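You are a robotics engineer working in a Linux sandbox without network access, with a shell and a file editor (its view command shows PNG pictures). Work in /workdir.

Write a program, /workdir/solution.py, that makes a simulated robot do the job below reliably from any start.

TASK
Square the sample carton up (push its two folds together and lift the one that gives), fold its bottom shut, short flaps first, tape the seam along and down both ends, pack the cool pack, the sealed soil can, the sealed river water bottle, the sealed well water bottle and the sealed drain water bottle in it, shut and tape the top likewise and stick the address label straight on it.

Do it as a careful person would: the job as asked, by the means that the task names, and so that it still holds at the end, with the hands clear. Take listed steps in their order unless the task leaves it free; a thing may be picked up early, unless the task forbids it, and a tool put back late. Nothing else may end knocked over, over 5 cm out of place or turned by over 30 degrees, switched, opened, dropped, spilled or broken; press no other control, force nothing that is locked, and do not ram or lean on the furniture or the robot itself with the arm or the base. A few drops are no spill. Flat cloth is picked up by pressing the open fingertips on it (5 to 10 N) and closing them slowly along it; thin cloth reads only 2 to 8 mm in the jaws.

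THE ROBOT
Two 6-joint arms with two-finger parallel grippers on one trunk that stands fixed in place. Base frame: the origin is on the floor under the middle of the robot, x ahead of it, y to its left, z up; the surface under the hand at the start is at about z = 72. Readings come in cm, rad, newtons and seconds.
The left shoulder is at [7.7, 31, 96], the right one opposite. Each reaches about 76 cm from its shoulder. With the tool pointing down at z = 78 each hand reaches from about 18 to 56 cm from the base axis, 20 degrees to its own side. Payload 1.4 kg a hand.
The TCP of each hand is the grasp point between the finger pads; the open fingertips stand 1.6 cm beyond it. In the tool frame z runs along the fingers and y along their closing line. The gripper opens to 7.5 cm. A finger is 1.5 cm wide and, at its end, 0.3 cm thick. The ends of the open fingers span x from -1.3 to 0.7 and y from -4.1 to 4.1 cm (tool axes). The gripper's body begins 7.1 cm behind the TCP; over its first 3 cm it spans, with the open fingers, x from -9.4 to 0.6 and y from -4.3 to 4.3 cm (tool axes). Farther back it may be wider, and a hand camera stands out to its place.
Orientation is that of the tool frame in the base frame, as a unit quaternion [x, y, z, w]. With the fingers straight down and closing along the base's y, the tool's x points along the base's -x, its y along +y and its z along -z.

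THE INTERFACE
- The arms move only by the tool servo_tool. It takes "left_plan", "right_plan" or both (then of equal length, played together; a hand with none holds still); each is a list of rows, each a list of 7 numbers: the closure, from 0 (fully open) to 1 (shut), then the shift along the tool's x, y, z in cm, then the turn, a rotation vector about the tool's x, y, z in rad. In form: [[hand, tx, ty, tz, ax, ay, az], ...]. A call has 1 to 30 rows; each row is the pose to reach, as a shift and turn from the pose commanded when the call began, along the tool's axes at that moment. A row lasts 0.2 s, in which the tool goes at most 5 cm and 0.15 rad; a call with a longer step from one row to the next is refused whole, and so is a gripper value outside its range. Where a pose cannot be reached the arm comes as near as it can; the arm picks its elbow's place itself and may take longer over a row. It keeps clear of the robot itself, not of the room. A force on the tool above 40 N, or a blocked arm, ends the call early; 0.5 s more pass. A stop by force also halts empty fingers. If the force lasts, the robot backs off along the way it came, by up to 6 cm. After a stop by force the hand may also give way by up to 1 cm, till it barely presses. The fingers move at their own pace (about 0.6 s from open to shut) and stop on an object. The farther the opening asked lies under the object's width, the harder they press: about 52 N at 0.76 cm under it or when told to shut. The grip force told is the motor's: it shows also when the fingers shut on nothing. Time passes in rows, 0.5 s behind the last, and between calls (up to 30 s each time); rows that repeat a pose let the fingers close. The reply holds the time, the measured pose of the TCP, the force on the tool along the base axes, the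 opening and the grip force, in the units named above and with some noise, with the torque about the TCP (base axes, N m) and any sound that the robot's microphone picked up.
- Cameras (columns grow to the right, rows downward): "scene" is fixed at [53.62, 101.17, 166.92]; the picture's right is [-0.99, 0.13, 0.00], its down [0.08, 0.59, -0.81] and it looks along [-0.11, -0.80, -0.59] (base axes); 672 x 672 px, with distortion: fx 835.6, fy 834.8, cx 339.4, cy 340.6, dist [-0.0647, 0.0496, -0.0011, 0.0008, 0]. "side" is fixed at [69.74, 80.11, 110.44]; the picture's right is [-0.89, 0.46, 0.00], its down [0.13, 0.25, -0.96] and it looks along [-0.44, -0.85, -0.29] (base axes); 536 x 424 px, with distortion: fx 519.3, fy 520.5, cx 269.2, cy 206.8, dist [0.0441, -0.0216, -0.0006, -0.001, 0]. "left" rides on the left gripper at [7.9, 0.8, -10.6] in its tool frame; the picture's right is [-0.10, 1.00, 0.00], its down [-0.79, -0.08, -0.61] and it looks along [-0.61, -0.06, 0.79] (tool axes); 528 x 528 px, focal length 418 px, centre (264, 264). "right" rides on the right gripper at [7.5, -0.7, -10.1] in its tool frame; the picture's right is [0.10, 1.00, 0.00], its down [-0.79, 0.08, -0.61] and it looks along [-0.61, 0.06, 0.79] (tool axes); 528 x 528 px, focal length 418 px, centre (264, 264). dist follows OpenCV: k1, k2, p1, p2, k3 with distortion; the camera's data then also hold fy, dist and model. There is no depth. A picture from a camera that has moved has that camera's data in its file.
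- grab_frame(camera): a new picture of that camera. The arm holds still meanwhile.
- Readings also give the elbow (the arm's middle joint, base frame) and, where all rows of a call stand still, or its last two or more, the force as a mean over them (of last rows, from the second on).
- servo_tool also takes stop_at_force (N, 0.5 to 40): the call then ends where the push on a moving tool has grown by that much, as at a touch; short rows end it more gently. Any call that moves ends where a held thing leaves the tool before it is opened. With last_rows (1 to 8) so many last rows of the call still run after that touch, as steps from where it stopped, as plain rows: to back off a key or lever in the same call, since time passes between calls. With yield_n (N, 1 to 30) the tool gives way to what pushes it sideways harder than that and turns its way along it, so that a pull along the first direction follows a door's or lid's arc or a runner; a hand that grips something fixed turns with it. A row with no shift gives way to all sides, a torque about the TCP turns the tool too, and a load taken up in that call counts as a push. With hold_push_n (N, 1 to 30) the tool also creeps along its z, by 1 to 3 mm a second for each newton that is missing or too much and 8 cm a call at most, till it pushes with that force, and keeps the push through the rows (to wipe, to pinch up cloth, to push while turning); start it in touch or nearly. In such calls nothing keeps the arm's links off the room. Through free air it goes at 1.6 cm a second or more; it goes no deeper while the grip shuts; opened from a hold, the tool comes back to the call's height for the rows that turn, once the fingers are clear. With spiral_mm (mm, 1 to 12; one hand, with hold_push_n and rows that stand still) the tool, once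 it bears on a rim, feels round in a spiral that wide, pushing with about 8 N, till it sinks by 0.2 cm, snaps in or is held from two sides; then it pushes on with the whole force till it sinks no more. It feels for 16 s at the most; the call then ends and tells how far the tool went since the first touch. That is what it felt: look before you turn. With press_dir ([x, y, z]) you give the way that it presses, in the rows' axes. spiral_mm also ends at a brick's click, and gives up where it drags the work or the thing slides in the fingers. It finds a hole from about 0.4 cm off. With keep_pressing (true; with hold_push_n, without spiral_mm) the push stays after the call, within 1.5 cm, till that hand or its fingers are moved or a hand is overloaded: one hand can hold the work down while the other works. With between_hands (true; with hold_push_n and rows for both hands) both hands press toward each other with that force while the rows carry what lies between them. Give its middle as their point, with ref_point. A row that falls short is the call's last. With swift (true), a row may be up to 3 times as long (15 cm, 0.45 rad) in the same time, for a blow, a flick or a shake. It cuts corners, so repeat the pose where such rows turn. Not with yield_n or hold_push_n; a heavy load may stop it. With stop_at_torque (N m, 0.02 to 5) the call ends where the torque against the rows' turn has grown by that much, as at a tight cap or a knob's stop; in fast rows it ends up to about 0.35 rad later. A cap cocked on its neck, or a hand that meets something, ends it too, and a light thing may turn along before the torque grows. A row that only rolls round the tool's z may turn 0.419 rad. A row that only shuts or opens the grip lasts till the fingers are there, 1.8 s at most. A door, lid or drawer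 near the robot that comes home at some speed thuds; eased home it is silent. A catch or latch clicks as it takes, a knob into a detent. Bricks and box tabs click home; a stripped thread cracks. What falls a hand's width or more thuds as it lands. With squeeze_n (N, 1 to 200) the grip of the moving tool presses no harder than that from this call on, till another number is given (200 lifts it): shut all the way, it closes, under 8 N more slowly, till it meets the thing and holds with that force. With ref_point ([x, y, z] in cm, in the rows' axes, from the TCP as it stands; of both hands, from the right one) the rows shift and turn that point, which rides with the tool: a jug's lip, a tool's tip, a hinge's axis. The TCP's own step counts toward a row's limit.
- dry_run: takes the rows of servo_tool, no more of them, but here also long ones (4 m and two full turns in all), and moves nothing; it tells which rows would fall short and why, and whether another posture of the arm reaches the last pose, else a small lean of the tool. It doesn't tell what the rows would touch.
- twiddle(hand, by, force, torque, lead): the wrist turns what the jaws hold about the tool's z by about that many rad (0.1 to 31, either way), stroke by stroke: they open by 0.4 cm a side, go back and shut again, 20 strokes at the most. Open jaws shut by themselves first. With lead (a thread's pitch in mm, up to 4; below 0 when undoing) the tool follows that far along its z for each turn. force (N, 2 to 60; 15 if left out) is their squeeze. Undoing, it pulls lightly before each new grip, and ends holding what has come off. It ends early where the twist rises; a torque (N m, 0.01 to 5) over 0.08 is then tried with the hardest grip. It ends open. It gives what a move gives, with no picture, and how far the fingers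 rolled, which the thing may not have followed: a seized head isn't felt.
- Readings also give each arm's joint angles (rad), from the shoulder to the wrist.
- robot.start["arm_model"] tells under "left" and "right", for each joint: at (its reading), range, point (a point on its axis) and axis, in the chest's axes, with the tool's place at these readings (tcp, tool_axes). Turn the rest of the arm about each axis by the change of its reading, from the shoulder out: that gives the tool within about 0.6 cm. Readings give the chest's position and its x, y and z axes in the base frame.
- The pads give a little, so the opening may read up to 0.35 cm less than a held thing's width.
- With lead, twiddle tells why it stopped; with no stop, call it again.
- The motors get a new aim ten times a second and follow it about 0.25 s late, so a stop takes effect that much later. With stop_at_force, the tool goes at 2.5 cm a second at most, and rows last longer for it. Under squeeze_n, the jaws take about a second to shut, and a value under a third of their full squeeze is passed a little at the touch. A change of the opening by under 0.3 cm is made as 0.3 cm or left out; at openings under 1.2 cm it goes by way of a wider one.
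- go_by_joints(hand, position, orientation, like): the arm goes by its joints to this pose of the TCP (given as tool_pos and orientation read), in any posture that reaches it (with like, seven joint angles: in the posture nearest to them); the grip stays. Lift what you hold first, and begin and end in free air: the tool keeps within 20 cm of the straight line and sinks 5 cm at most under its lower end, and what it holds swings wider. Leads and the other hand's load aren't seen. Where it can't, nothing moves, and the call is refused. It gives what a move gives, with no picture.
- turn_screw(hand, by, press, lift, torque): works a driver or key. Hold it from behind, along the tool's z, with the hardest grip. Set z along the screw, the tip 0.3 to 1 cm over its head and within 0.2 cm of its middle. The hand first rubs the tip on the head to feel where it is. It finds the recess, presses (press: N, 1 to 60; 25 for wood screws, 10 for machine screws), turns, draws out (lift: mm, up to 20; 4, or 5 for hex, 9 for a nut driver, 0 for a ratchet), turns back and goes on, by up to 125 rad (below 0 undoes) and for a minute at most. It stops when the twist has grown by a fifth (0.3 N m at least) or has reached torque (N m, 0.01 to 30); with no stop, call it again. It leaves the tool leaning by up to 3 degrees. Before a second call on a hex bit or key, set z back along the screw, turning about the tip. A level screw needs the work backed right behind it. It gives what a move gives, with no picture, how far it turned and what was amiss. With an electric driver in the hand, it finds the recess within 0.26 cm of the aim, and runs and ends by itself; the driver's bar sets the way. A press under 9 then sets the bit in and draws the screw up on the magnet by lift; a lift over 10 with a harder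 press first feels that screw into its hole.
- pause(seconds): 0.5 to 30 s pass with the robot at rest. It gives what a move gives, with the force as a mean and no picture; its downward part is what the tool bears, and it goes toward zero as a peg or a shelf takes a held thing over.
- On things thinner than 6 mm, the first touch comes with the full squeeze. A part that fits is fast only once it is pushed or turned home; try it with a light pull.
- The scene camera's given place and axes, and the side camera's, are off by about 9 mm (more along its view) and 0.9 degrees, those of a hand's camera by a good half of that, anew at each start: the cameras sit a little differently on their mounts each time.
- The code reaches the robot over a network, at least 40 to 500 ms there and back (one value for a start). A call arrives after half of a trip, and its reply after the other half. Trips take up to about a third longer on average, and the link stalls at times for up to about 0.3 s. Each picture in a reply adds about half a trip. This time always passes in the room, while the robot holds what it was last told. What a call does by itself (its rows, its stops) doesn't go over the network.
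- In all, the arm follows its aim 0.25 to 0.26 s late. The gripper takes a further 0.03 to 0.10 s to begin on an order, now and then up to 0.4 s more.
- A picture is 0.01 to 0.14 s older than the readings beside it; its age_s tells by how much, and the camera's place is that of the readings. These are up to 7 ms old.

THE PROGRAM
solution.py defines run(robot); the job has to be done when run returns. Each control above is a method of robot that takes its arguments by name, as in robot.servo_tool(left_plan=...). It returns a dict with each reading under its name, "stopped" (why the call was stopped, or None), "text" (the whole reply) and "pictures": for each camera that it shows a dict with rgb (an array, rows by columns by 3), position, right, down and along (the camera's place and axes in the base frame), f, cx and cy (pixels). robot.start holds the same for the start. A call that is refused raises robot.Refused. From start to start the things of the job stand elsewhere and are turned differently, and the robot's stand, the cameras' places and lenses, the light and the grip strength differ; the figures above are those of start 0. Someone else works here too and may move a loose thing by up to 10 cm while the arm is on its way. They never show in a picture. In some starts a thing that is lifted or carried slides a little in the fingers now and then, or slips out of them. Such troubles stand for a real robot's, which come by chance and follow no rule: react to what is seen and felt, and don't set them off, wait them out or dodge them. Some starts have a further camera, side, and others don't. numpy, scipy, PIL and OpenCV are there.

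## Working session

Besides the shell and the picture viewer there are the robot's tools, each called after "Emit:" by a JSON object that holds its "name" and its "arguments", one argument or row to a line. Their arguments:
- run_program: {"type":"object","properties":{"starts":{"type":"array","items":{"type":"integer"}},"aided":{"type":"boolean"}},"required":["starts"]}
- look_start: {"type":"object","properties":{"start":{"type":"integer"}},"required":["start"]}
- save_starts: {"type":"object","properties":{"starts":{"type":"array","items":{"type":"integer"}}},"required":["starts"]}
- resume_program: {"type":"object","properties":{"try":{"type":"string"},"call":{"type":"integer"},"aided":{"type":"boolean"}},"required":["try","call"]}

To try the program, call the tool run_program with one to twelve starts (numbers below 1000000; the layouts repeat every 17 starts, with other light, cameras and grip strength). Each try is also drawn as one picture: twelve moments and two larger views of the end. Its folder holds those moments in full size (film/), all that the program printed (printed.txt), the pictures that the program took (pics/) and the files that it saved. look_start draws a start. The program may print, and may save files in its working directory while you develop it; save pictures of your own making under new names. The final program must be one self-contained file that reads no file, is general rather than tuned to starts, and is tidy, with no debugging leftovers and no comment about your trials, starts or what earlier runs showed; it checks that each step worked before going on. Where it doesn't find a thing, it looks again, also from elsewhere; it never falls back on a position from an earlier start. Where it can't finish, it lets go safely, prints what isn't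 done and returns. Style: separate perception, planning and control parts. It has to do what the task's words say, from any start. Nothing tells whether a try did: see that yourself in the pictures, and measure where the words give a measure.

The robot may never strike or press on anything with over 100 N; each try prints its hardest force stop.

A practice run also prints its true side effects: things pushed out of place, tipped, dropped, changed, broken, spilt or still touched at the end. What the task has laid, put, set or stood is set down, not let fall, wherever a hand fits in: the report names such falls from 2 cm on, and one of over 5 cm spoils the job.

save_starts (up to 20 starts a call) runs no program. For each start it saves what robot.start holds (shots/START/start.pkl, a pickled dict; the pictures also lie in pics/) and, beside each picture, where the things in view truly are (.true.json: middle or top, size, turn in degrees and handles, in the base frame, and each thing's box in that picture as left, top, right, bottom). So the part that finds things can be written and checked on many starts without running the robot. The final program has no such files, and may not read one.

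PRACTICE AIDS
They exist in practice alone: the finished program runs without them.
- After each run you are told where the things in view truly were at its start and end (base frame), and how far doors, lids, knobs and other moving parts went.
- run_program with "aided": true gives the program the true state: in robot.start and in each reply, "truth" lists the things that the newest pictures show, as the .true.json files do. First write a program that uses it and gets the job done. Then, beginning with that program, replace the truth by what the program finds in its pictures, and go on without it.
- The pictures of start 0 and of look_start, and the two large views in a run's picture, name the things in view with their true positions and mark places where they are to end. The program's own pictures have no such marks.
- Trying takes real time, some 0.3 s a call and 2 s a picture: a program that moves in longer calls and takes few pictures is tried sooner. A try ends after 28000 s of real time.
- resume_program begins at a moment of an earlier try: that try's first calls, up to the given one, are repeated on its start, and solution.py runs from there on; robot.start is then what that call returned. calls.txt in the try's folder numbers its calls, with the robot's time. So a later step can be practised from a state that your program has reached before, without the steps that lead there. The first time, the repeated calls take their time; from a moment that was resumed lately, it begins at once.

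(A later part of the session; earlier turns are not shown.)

```bash
cd /workdir; grep -n "carry\|find cool\|Trying\|MOVED\|checkpoint" runs/141_start79/log.txt | cut -c1-150 | head -30; sed -n '/checkpoint 365/,$p' runs/141_start79/log.txt | head -24 | cut -c1-150; cat src/k_items.py src/h_items.py
```

```text
25:== checkpoint 42 1 find everything on the table  cpu=21 t=95
38:carry cool pack right 48 -3.1999999999999997 36 [ 68. -20.  72.] 40 0.9 True
50:carry river water bottle left 90 0.0 0 [44. 20. 72.] 0 2.2 True
63:carry well water bottle right 56 0.0 0 [ 56. -32.  72.] 0 1.5 True
78:carry drain water bottle right 90 0.0 0 [ 38. -44.  72.] 40 2.0 True
93:== checkpoint 115 2 make room  cpu=35 t=285
135:== checkpoint 153 3 square the carton up  cpu=2 t=366
151:== checkpoint 166 4 stand it up  cpu=2 t=399
220:== checkpoint 214 5 fold the short bottom flaps  cpu=3 t=490
261:== checkpoint 244 6 fold the long bottom flaps  cpu=1 t=560
345:== checkpoint 335 7 tape the bottom  cpu=5 t=783
377:== checkpoint 365 8 turn the box over  cpu=3 t=850
378:carry well water bottle right 56 0.0 0 [ 50. -36.  72.] 0 2.2 True
390:carry cool pack right 56 -3.1999999999999997 40 [ 30. -30.  72.] 80 1.3 False
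396:Trying again: the cool pack is not in the fingers
400:   find cool pack [ 74.9 -20.9  40.4] err [-1.  -0.5 -0.6] [0.88, 0.9]
424:== checkpoint 423 8 pack the samples FAILED cpu=15 t=947
433:== checkpoint 432 end t=962
== checkpoint 365 8 turn the box over  cpu=3 t=850
carry well water bottle right 56 0.0 0 [ 50. -36.  72.] 0 2.2 True
#369 take_item:2643 R 54,-32,86 e-0.4,-0.1,-0.1 a1 g4.8 
#371 descend:802 R 56,-32,79 e-0.1,-0.1,0.1 a0 g4.8 
#372 descend:804 R 56,-32,78 e-0.0,-0.1,0.1 a0 g4.8 
#373 take_item:2652 R 56,-32,78 e0.0,-0.1,0.1 a0 g2.9 
#374 take_item:2656 R 56,-32,87 e-0.1,-0.0,-0.4 a1 g2.9 
#375 set_item:2663 R 50,-36,87 e-0.1,-0.0,-0.3 a0 g2.9 
#376 set_item:2664 R 50,-36,79 e-0.0,-0.1,0.1 a0 g2.9 
#377 set_item:2670 R 50,-36,77 e0.2,-0.1,0.5 a1 g2.9 
#378 set_item:2675 R 50,-36,78 e0.2,-0.1,0.2 a1 g2.9 
#379 set_item:2676 R 50,-36,78 e0.0,-0.1,0.1 a0 g4.8 
#380 set_item:2678 R 48,-36,86 e-0.1,0.2,-0.0 a0 g4.8 
carry cool pack right 56 -3.1999999999999997 40 [ 30. -30.  72.] 80 1.3 False
#382 take_item:2643 R 64,-24,81 e-0.1,0.0,0.2 a0 g7.0 
#384 descend:802 R 65,-22,74 e0.3,0.1,0.4 a1 g7.0 
#385 descend:803 R 65,-22,74 e-0.0,-0.0,0.2 a0 g7.0 
#386 descend:804 R 65,-22,73 e0.1,-0.0,0.5 a0 g7.0 
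#387 take_item:2652 R 65,-22,73 e-0.3,-0.1,-0.3 a1 g0.0 
Trying again: the cool pack is not in the fingers
#388 regain:2691 R 65,-22,73 e-0.3,-0.0,-0.3 a1 g7.0 
#389 regain:2692 R 65,-22,83 e-0.2,0.0,-0.2 a1 g7.0 
#391 look_at:2469 R 62,-27,92 e-0.3,-0.1,-0.8 a1 g7.5 
   find cool pack [ 74.9 -20.9  40.4] err [-1.  -0.5 -0.6] [0.88, 0.9]

class Packer(Worker):
    """Moving the items about."""

    carry = None                         # the one that was begun last

    def take_item(self, carry):
        """Pick an item up. Returns False if it no longer stands where the carry was planned for."""
        hands, item, hand, self.carry = self.hands, carry.item, carry.hand, carry
        self.park(OTHER[hand])
        self.travel(hand, carry.pick().raised(HOVER[0]).backed(HOVER[1]))
        place = sight(item, self.eyes.take(hand)) or self.confirm(item, hand)
        moved, item.place = place.distance(item.place), place
        if moved > 2:
            return False
        grip = carry.pick()
        hands.descend(hand, grip.raised(HOVER[0] / 2).backed(HOVER[1] / 2), grip)
        if item.grip_height > 3:
            hands.settle(hand, within=0.4)
        hands.grip(hand, 0)
        if not -0.7 < hands.gap(hand) - item.width < 1.1:
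            raise Setback(f'the {item.name} is not in the fingers')
        hands.loads[hand] = item_load(item, grip)
        hands.move(1.5, **{hand: grip.raised(9).opened(0)})
        return True

    def set_item(self, carry, in_box):
        hands, item, hand, end = self.hands, carry.item, carry.hand, carry.setting().opened(0)
        inward = (self.world.carton.place.origin - carry.foot) * [0.14, 0.14, 0]
        way = [end.raised(19).shifted(inward), end.raised(10).shifted(inward), end.raised(5)] if in_box else [end.raised(9)]
        self.travel(hand, way[0], without=(item,))
        hands.move(**{hand: way + [end.raised(1.2)]})
        hands.settle(hand)
        if hands.gap(hand) < item.width - 0.8:
            raise Setback(f'the {item.name} has slipped out')
        if hands.lag(hand)[2] > 1.2 and not in_box:
            raise Setback(f'something is under the {item.name}')
        hands.move(CREEP, **{hand: end.raised(0 if in_box else -0.4)})
        hands.loads[hand] = Load()
        item.place = Place(*carry.foot[:2], carry.set_head + carry.pick_yaw - carry.pick_head)
        item.place.origin[2] = carry.foot[2]
        gap = item.width + (1.2 if in_box else GRIP_SLACK)
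        hands.move(**{hand: end})
        hands.grip(hand, gap)
        away = way[::-1] if in_box else [end.raised(HOVER[0]).backed(HOVER[1])]
        hands.move(2.5, **{hand: [target.opened(gap) for target in away]})

    def regain(self, carry):
        """After a setback: put the item back if it is still held, and find it again."""
        hands, item, hand = self.hands, carry.item, carry.hand
        if hands.loads[hand].weight and hands.gap(hand) > item.width - 0.8:
            self.withdraw(hand)
            self.travel(hand, carry.pick().opened(0).raised(9), without=(item,))
            hands.move(**{hand: carry.pick().opened(0).raised(1.2)})
            hands.move(CREEP, **{hand: carry.pick().opened(0)})
        if hands.loads[hand].weight:
            hands.loads[hand] = Load()
            item.place = Place(*hands.pose(hand).pos[:2], item.place.yaw)
        hands.grip(hand, item.width + GRIP_SLACK)
        hands.move(**{hand: hands.targets[hand].raised(max(0, TABLE_Z + 12 - hands.targets[hand].pos[2]))})
        if not self.world.in_box(item):
            self.find(item)

    def bring(self, item, goal_for, zone=NO_SPHERES, pinned=()):
        """Bring an item to a goal, by way of another spot if need be; items in the way are moved first."""
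        world = self.world
        for _ in range(8):
            if world.in_box(item):
                return
            self.check_things()
            goal = goal_for(item)
            carry = plan_bringing(world, self.arms, item, goal, pinned)
            if carry is None:
                break
            blockers = carry.blockers(world, self.arms)
            if blockers and len(pinned) < 2:
                self.put_aside(blockers[0], np.vstack([zone, carry.sweep(self.arms)]), (*pinned, item))
                continue
            try:
                if self.take_item(carry):
                    self.set_item(carry, goal.in_box and carry.final)
                    if carry.final:
                        return
            except Setback as setback:
                print(f'Trying again: {setback}')
                self.regain(carry)
        raise Setback(f'no way to move the {item.name}')

    def put_aside(self, item, zone, pinned=()):
        box = Box(self.work, 90).upright().solids()
        self.bring(item, lambda _: table_goal(self.world, self.arms, item, zone, item.place.origin, box), zone, pinned)

    def clear(self, zone):
        """Move all items out of the spheres that the work needs."""
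        for _ in range(8):
            for item in in_the_way(self.world, zone)[:1]:
                self.put_aside(item, zone)

    def pack(self):
        world = self.world
        while world.items:
            item = world.items[0]
            self.bring(item, lambda _: box_goal(world, self.arms, item))
            world.packed.append(world.items.pop(0))
        self.park(*HANDS)
        self.find_box(1, 6)



# ---- carrying the items

DIPS = np.array([90, 100, 110, 80, 72, 64, 56, 48, 40, 31, 22])
HEADS = np.arange(0, 360, 20)
GRIP_SLACK = 1.8                         # how much wider than an item the fingers open
EXTRA_CARRY = 0.6                        # the room (cm) that one more carry is worth
HOVER = 4, 5                             # how far the hand waits over an item, and back along the fingers
UPRIGHT = np.eye(3)
# In the box: u, v, height, and a lean toward the robot that keeps the wrist off the far flap.
SLOTS = {'cool pack': (0, 0.8, 0.2, 8), 'soil can': (0, 0.4, 2.5, 3)}
BOTTLE_SLOTS = {False: [(-9.2, 0, 0, 0), (9.2, 0, 0, 0), (0, -5.5, 0, 0)],                      # standing
                True: [(-5.5, 4.9, 1.8, 20), (5.5, 4.9, 1.8, 19), (-5.5, -4.1, 1.8, -12)]}       # lying


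def at_item(item, foot, head, dip, lean=UPRIGHT):
    """The open hand at an item, over this point of its foot."""
    return Target.tip(foot + (item.grip_height + PAD[2]) * lean[:, 2], lean @ aim(head, dip), item.width + GRIP_SLACK, PAD)


def item_load(item, grip):
    points = item.place.world(grid((-item.reach, 0, item.reach), (0,), np.linspace(0.3, 0.8, 2) * item.height))
    return Load(item.weight, in_hand(grip, points.mean(0)), as_spheres(in_hand(grip, points), item.width / 2))


def rate_grips(arms, hand, item, feet, heads, solids, work=(), able=True, lean=UPRIGHT, shift=0.0):
    """The room for a hand at an item and over it, for each foot point, heading and dip."""
    heads = np.asarray(heads, float)
    rot = lean @ aim(heads[:, None], DIPS)
    pos = np.asarray(feet)[:, None, None] + (item.grip_height + PAD[2]) * lean[:, 2] - rot @ PAD
    pos += shift * heading(heads)[:, None]
    rot, room = np.broadcast_to(rot, pos.shape + (3,)), np.where(able, 2.5, -9.0) + 0 * pos[..., 0]
    other = arms[OTHER[hand]].spheres(PARKED, FULL_GAP)[::4], RADII[::4] + 4
    for lift, back in ((0, 0), (4, 0), (8, 0), (19, 0)) if work else ((0, 0), HOVER, (9, 0)):
        able = room > -1
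        poses = pos[able] + lift * Z - back * rot[able][..., 2], rot[able], item.width + (1.2 if work else GRIP_SLACK)
        room[able] = np.minimum(room[able], ease(arms[hand], *poses, solids, other=other, work=work))
        if work:
            room[able] = np.minimum(room[able], 1 + room_at_work(*poses, work))
    return room - np.abs(DIPS - 90) / 150


class Goal:
    """Where an item may be set down: foot points, headings, and each hand's room for them at each dip."""

    def __init__(self, feet, heads, rooms, in_box=False, lean=UPRIGHT):
        self.feet, self.heads, self.rooms, self.in_box, self.lean = feet, heads, rooms, in_box, lean


def table_goal(world, arms, item, zone, near, solids=()):
    """Spots on the table that are clear of a zone, the better the nearer to a point."""
    feet = grid(np.arange(18, 74, 2), np.arange(-50, 60, 2), [TABLE_Z])
    feet, radius = feet[world.table.inset(feet) > 3], item.width / 2 + 0.4
    points = feet[:, None, None] + heading(HEADS)[:, None] * np.unique([-item.reach, 0, item.reach])[:, None]
    solids, low = [*world.solids(item), *solids], zone[zone[:, 2] - zone[:, 3] < TABLE_Z + item.height + 1.8]
    free = (world.table.inset(points).min(-1) > radius + 1) & (clearance(points + Z, radius, solids) > 1.8)
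    for index in np.flatnonzero(free.any(1)) if len(low) else ():
        free[index] &= separation(points[index, ..., :2], np.full(points.shape[2], radius), low[:, :2], low[:, 3]) > 2
    order = [index for index in norm(feet - near).argsort() if free[index].any()]
    order = order[:120:2] + order[120::6]
    detour = norm(feet[order] - near)[:, None, None] / 60
    rooms = {hand: np.min([rate_grips(arms, hand, item, feet[order], HEADS, solids, able=free[order, :, None], shift=shift)
                           for shift in {0, -item.reach}], 0) - detour for hand in HANDS}
    return Goal(feet[order], HEADS, rooms)


def box_goal(world, arms, item):
    """An item's slot in the box."""
    u, v, height, lean = SLOTS.get(item.name) or BOTTLE_SLOTS[item.lying][
        sum(other.lying == item.lying for other in world.packed if other in world.bottles)]
    box = world.carton
    feet, heads = [box.place.at(u, v, BOARD * 2 + height)], box.place.yaw + np.arange(0, 360, 180 if item.period else 15)
    work, lean = box.panels() + [solid for other in world.packed for solid in other.solids()], turn(box.place.u, lean)
    rooms = {hand: rate_grips(arms, hand, item, feet, heads, world.solids(item, box), work, DIPS > 70, lean) for hand in HANDS}
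    return Goal(feet, heads, rooms, True, lean)


class Carry:
    """How a hand takes an item and sets it down: at the same dip, so that the item stays upright."""

    def __init__(self, item, hand, dip, shift, pick_head, foot, set_head, lean):
        self.item, self.hand, self.dip, self.shift = item, hand, dip, shift
        self.pick_head, self.pick_yaw, self.foot, self.set_head, self.lean = pick_head, item.place.yaw, foot, set_head, lean
        self.merit, self.final = 0.0, True

    def pick(self):
        item = self.item
        head = self.pick_head + (wrap(item.place.yaw - self.pick_yaw, item.period) if item.period else 0)
        return at_item(item, item.place.origin + self.shift * heading(head), head, self.dip)

    def setting(self):
        return at_item(self.item, self.foot + self.shift * heading(self.set_head), self.set_head, self.dip, self.lean)

    def sweep(self, arms):
        """The spheres of the arm while it takes the item."""
        pick, arm = self.pick(), arms[self.hand]
        centres = arm.spheres(arm.solve(pick.pos + np.outer((0, 4), Z), pick.rot)[0], pick.gap).reshape(-1, 3)
        return np.c_[centres, np.resize(RADII, len(centres))]

    def blockers(self, world, arms):
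        return [other for other in world.items
                if other is not self.item and room_for(self.sweep(arms), other.solids()) < 0.6]


def plan_carry(world, arms, item, goal, pinned):
    """The best single carry to a goal. Other items may have to give way first, but not the pinned ones."""
    best, fixed = None, world.solids(item, *(other for other in world.items if other not in pinned))
    takes = grid((0,), HEADS) if not item.period else grid(
        (0,) if goal.in_box else (0, -item.reach), item.place.yaw + np.array([0, 180]))
    for hand in HANDS if len(goal.feet) else ():
        sets = goal.rooms[hand].reshape(-1, len(DIPS))
        for shift, head in takes:
            at = [item.place.origin + shift * heading(head)], [head]
            bare, amid = (rate_grips(arms, hand, item, *at, solids)[0, 0] for solids in (fixed, world.solids(item)))
            for dip in np.flatnonzero(np.minimum(bare, sets.max(0)) > -0.8):
                foot, turn_to = np.unravel_index(sets[:, dip].argmax(), goal.rooms[hand].shape[:2])
                carry = Carry(item, hand, DIPS[dip], shift, head, goal.feet[foot], goal.heads[turn_to], goal.lean)
                count = len(carry.blockers(world, arms))
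                rooms = np.array([(bare if count else amid)[dip], sets[:, dip].max()])
                carry.merit = 0.8 * rooms.min() + 0.1 * rooms.sum() + shift / 12 - 1.3 * EXTRA_CARRY * count
                if not best or carry.merit > best.merit:
                    best = carry
    return best


def plan_bringing(world, arms, item, goal, pinned=()):
    """The next carry that brings an item to a goal: at once, or to a spot where it can be taken better."""
    if not any(np.any(rooms > -0.8) for rooms in goal.rooms.values()):
        return None
    direct, ends = plan_carry(world, arms, item, goal, pinned), {hand: goal.rooms[hand].max((0, 1)) for hand in HANDS}
    if direct and direct.merit > np.max(list(ends.values())) - EXTRA_CARRY:
        return direct
    spots = table_goal(world, arms, item, NO_SPHERES, (item.place.origin + world.carton.place.at(-20, -15)) / 2)
    onward = np.max([np.minimum(spots.rooms[hand], ends[hand]) for hand in HANDS], (0, 3), initial=-9)
    onward = np.maximum(onward, np.minimum(spots.rooms[LEFT][..., 0], 0))
    onward = np.maximum(onward, np.roll(onward, len(HEADS) // 2, 1)) if item.period else onward.max(1, keepdims=True)
    spots.rooms = {hand: np.minimum(rooms, onward[..., None]) + 0.1 * (rooms - 2) for hand, rooms in spots.rooms.items()}
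    relay = plan_carry(world, arms, item, spots, pinned)
    if not relay or (direct and direct.merit > relay.merit - EXTRA_CARRY):
        return direct
    relay.final = False
    return relay
```

```bash
cd /workdir; ls; wc -l src/*.py; ls runs | tail -15; cat dev/todo.py; cat dev/devrun.py
```

```text
dev
pics
runs
shots
solution.py
src
start0
tmp
   222 src/a_geometry.py
   138 src/b_robot.py
   276 src/b_things.py
   229 src/c_control.py
   487 src/d_perception.py
   183 src/e_planning.py
   387 src/f_motions.py
    99 src/g_gun.py
   207 src/g_layout.py
   144 src/h_items.py
   264 src/j_worker.py
   107 src/k_items.py
   162 src/l_erect.py
   164 src/m_fold.py
   214 src/n_tape.py
    85 src/o_turn.py
    73 src/p_label.py
    96 src/z_job.py
  3537 total
136_start67
136_start69
140_start62
141_start68
141_start70
141_start71
141_start73
141_start75
141_start76
141_start77
141_start78
141_start79
141_start80
141_start81
141_start83
from devrun import *
STOP=None
def things(j): print('   off',*[f'{t.name[:5]}{off(t)}' for t in j.world.things() if isinstance(t,Thing) and norm(np.nan_to_num(off(t))*[1,1,.2])>1.3])
_step,_fb,_find,_let=Job.take_step,Worker.find_box,Worker.find,Job.let_go
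def take_step(j,name,step):
    S.watch=2<=j.steps_done<=11 and j.steps_done!=8; t=time.process_time()
    ok=_step(j,name,step)
    if j.steps_done==0: print({k[:5]:np.round(v,2).tolist() for k,v in j.scores.items()},j.residual)
    if j.steps_done==1 and ok: print('F',j.flat_place.moved(8).numbers,'W',j.work.numbers,'gun',j.world.gun.place.numbers,j.world.gun_home.numbers)
    if j.steps_done in (6,11) and ok: ends(j)
    if j.steps_done==12: print(j.hold,j.scores.get('peeled'))
    if j.steps_done==13: snap(); print(S.truth['address label'],j.world.carton.numbers)
    things(j); j.steps_done+=ok; checkpoint(f'{j.steps_done} {name} {"" if ok else "FAILED"} cpu={time.process_time()-t:.0f}'); j.steps_done-=ok
    if j.steps_done+1==STOP: raise Done
    return ok
def ends(j):
    b=j.world.carton; out=[]
    for hand,s in ((RIGHT,1),(LEFT,-1)):
        arm=j.arms[hand]; c=b.place.at(s*END_U,0,b.top-4); n=s*b.place.u
        q,seen,eyes=sample_views(arm,j.eyes.mount(hand),c[None],(18,30),j.world.solids(),j.hands.spheres(OTHER[hand]),3000)
        x,y,_=np.moveaxis(image_points(arm,j.eyes.mount(hand),q,c[None]),-1,0)
        sc=unit(eyes-c)@n-3*((abs(x[:,0])>.4)|(y[:,0]<-.4)|(y[:,0]>-.1))
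        j.travel(hand,q[sc.argmax()],FULL_GAP); p=j.eyes.take(hand); rgb=S.reply['pictures'][hand]['rgb']; j.park(hand)
        vv,hh=np.meshgrid(np.arange(-9,9,.05),np.arange(1,-11,-.05)); P=b.place.world(np.dstack([0*vv+s*END_U,s*vv,b.top+hh]))
        px=p.project(P); px=(px[0] if isinstance(px,tuple) else px).astype(np.float32)
        im=cv2.remap(np.ascontiguousarray(rgb[...,::-1]),px[...,0],px[...,1],cv2.INTER_LINEAR)
        for d in range(0,11): cv2.line(im,(0,20+20*d),(25 if d%5==0 else 12,20+20*d),(0,255,255),1)
        out.append(im)
    cv2.imwrite(f'ends{j.steps_done+1}.png',np.hstack(out))
def find_box(j,*a,**k):
    try: return _fb(j,*a,**k)
    finally:
        try: boxerr()
        except Exception as e: print('   box ?',e)
def find(j,t,*a,**k):
    try: return _find(j,t,*a,**k)
    finally: print('   find',t.name,t.place.numbers,'err',off(t),np.round(j.scores.get(t.name,0),2).tolist())
_check=Worker.check_things
def check_things(j):
    before={t.name:t.place for t in j.world.loose()}; _check(j)
    for t in j.world.loose():
        if t.place.distance(before[t.name])>1: print('MOVED',t.name,t.place.numbers-before[t.name].numbers,getattr(t,'lying',''))
Worker.check_things=check_things
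def let_go(j): snap(); return _let(j)
Job.take_step,Worker.find_box,Worker.find,Job.let_go=take_step,find_box,find,let_go
def main(j):
    w=j.world
    if os.path.exists('/workdir/dev/once.py'): exec(open('/workdir/dev/once.py').read(),{**globals(),'j':j,'w':w,'hands':j.hands})
    j.run()
"""dev harness: logging, checkpoints, truth. dev/todo.py: RESUME=(try,call) or None; main(job)"""
import sys,os,glob,pickle,shutil,traceback,time
import sol
from sol import *
np.set_printoptions(precision=1,suppress=True,linewidth=200)
class Done(BaseException): pass
class S: n=0; truth={}; last={}; job=None; free=[]; pics=False; watch=False; shown={}; at=np.zeros(5)
short=lambda n:n.replace('sample ','').replace('sealed ','').replace('red ','').replace('carton leaflet','leaflet')
def note(r):
    if 'truth' in r: S.last={short(x['name']):x for x in r['truth']}; S.truth.update(S.last)
f=lambda v,n=1:','.join(f'{x:.{n}f}' for x in v)
def where():
    fr=[x for x in traceback.extract_stack() if x.filename.endswith(('sol.py','todo.py')) and x.name not in ('call','send','play','move','follow','grip','take','relax','settle','travel','main','<lambda>')]
    return f'{fr[-1].name}:{fr[-1].lineno}' if fr else 'todo'
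_call,_send=Hands.call,Hands.send
def call(s,name,**k):
    S.n+=1; r=_call(s,name,**k); note(r); S.reply=r
    if name=='go_by_joints': print(f'#{S.n} anchor',k['hand'],s.lag(k['hand']),r['stopped'],r['text'][:0])
    if name=='grab_frame' and S.pics: print(f'#{S.n} pic',k['camera'],where())
    return r
def send(s,rows,opt):
    err=''
    try: _send(s,rows,opt)
    except Stopped as e: err='STOP '+str(e)[:90]; raise
    finally:
        out=[]
        for h,(_,_,g) in rows[-1].items():
            p=s.pose(h); out.append(f"{h[0].upper()} {f(g.point(),0)} e{f(p.point()-g.point())} a{np.degrees(norm(to_rotvec(p.rot@g.rot.T))):.0f} g{s.gap(h):.1f}"+(f' F{f(g.wrench[:3],0)}' if g.wrench.any() else ''))
            if not g.wrench.any() and not s.loads[h].weight and not err: S.free.append((h,s.arms[h].solve(*s.command[h])[0],s.read_joints(h),s.drag[h].copy(),where()))
            if h==RIGHT and s.loads[h].weight>3 and isinstance(S.job.world.carton,Box): b=S.job.world.carton; out.append('roller '+f(b.place.local(p.point(HELD_ROLLER))-b.top*Z)+roller_truth(b))
        x=[l[:110] for l in S.reply['text'].split('\n') if not l.startswith(('t:','stops so far','stopped in','left_','right_','chest','left joints allow','right joints allow','head pan'))]
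        print(f'#{S.n}',where(),' | '.join(out),err,*x)
        if S.watch and 'carton' in S.last: flaps(True)
Hands.call,Hands.send=call,send
_take=Packer.take_item
def take_item(s,c): print('carry',c.item.name,c.hand,c.dip,c.shift,round(c.pick_head),c.foot,c.set_head,round(c.merit,1),c.final); return _take(s,c)
Packer.take_item=take_item
mark=lambda r:[r['t']/20,*r['left_tool_pos'],*r['right_tool_pos'],*r['left_orientation'],*r['right_orientation']]
def lookup(r):
    best=(9e9,)
    for p in sorted(glob.glob('/workdir/runs/*/state/index.txt')):
        for l in open(p):
            n,*m=map(float,l.split()); d=norm(np.array(m)-mark(r))
            if d<best[0]+.002: best=d,p.replace('index.txt',f'{int(n)}.pkl'),int(n)
    print('resume',best); assert best[0]<6,best; return best[1:]
def checkpoint(tag=''):
    os.makedirs('state',exist_ok=True); h=S.job.hands; r,h.robot=h.robot,None; h.reading={k:v for k,v in h.reading.items() if k!='pictures'}
    pickle.dump((S.job.__dict__,S.truth,S.last),open(f'state/{S.n}.pkl','wb')); h.robot=r
    open('state/index.txt','a').write(' '.join(map(str,[S.n,*mark(h.reading)]))+'\n'); print(f'== checkpoint {S.n} {tag} t={h.reading["t"]:.0f}')
def snap(cam='scene'): S.job.hands.call('grab_frame',camera=cam)
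def say(*a): print(*a); print(*a,file=S.out)
def off(thing):
    x=S.truth.get(thing.name)
    if x is None or thing.place is None: return np.full(3,np.nan)
    d=thing.place.numbers-[*x['centre'][:2],x['yaw']]; return np.r_[d[:2],wrap(d[2],thing.period) if thing.period else 0]
def flaps(news=False):
    c=S.truth['carton']; s=f"   T {c['centre']} yaw {c['yaw']:.0f} tilt {c['tilt']}{'' if 'carton' in S.last else ' (old)'} |"
    for k,x in sorted(S.last.items()):
        if 'now' in x and k.startswith('carton'):
            w=k.split()[1:]; key=w[0][0].upper()+w[1][0]
            if not news or abs(S.shown.get(key,0)-x['now'])>1.5: s+=' '+key+f"={x['now']:.0f}"; S.shown[key]=x['now']
    now=np.r_[c['centre'],c['yaw']/4,c['tilt']/4]
    if not news or not s.endswith('|') or norm(now-S.at)>.35: print(s); S.at=now
def upgrade(w):
    for t in [*w.things(),w.flat]:
        if isinstance(t,Thing): t.is_long=t.radius>12
    for b in w.bottles:
        if not isinstance(b,Bottle): p=b.place; b.__class__=Bottle; b.__init__(b.name,{'r':BLUE,'w':GREEN,'d':RED}[b.name[0]]); b.place=p
def run(robot):
    for n in ('todo','sol'): shutil.copy(f'/workdir/dev/{n}.py',f'{n}_copy.py')
    S.out=sys.stdout; sys.stdout=open('log.txt','w',buffering=1)
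    import todo
    try:
        cls=getattr(sol,'Job',Worker)
        if robot.start.get('t',1)>0.01:
            p,n=lookup(robot.start); d,S.truth,S.last=pickle.load(open(p,'rb'))
            S.job=cls.__new__(cls); S.job.__dict__.update(d); S.job.hands.robot=robot; S.n=n; upgrade(S.job.world); c=S.job.world.carton; S.job.hands.__dict__.setdefault('adrift',set()); vars(S.job.eyes).setdefault('greys',{k:np.array([.04,-.09,0]) for k in S.job.eyes.told_mounts}); S.job.__dict__.setdefault('last_seen',c if c is S.job.world.flat else c.at())
        else: S.job=cls(robot); note(robot.start)
        todo.main(S.job)
    except Done: pass
    except Exception:
        say('ABORT',''.join(traceback.format_exception(*sys.exc_info())[-3:])[-600:])
        try: snap()
        except Exception: pass
    finally:
        checkpoint('end'); pickle.dump(S.free,open('free.pkl','wb')); sys.stdout=S.out
def true_box(box):
    T=S.truth; c={k:np.array(T['carton'+k]['centre']) if 'carton'+k in S.last else None for k in ('',' back wall',' left wall',' right wall')}
    f,b,l,r=c.values(); yaw=T['carton']['yaw']
    if box.lying:
        sh=[x['now'] for k,x in S.last.items() if k in('carton left wall','carton right wall')]
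        return np.array([*T['carton']['centre'][:2],yaw,sh[0] if sh else np.nan,0,0,0,0])
    mid=(f+b)/2 if f is not None and b is not None else (l+r)/2 if l is not None and r is not None else np.full(3,np.nan)
    yaw=box.place.yaw+wrap(yaw-box.place.yaw,180); sh=[x['now'] for k,x in S.last.items() if k in('carton left wall','carton right wall')]
    s=(bearing(b-f)-yaw)%180 if f is not None and b is not None else np.nan
    end='bottom' if box.on_flaps else 'top'; names=('right','back','left','front') if box.on_flaps else ('right','front','left','back')
    return np.array([*mid[:2],yaw,s]+[S.last.get(f'carton {n} {end} flap',{}).get('now',np.nan) for n in names])
def boxerr(tag=''):
    b=S.job.world.carton; t=true_box(b); print('   box',tag,b.numbers,'err',b.numbers-t,S.job.scores.get('box'))

def roller_truth(b): return ''
```

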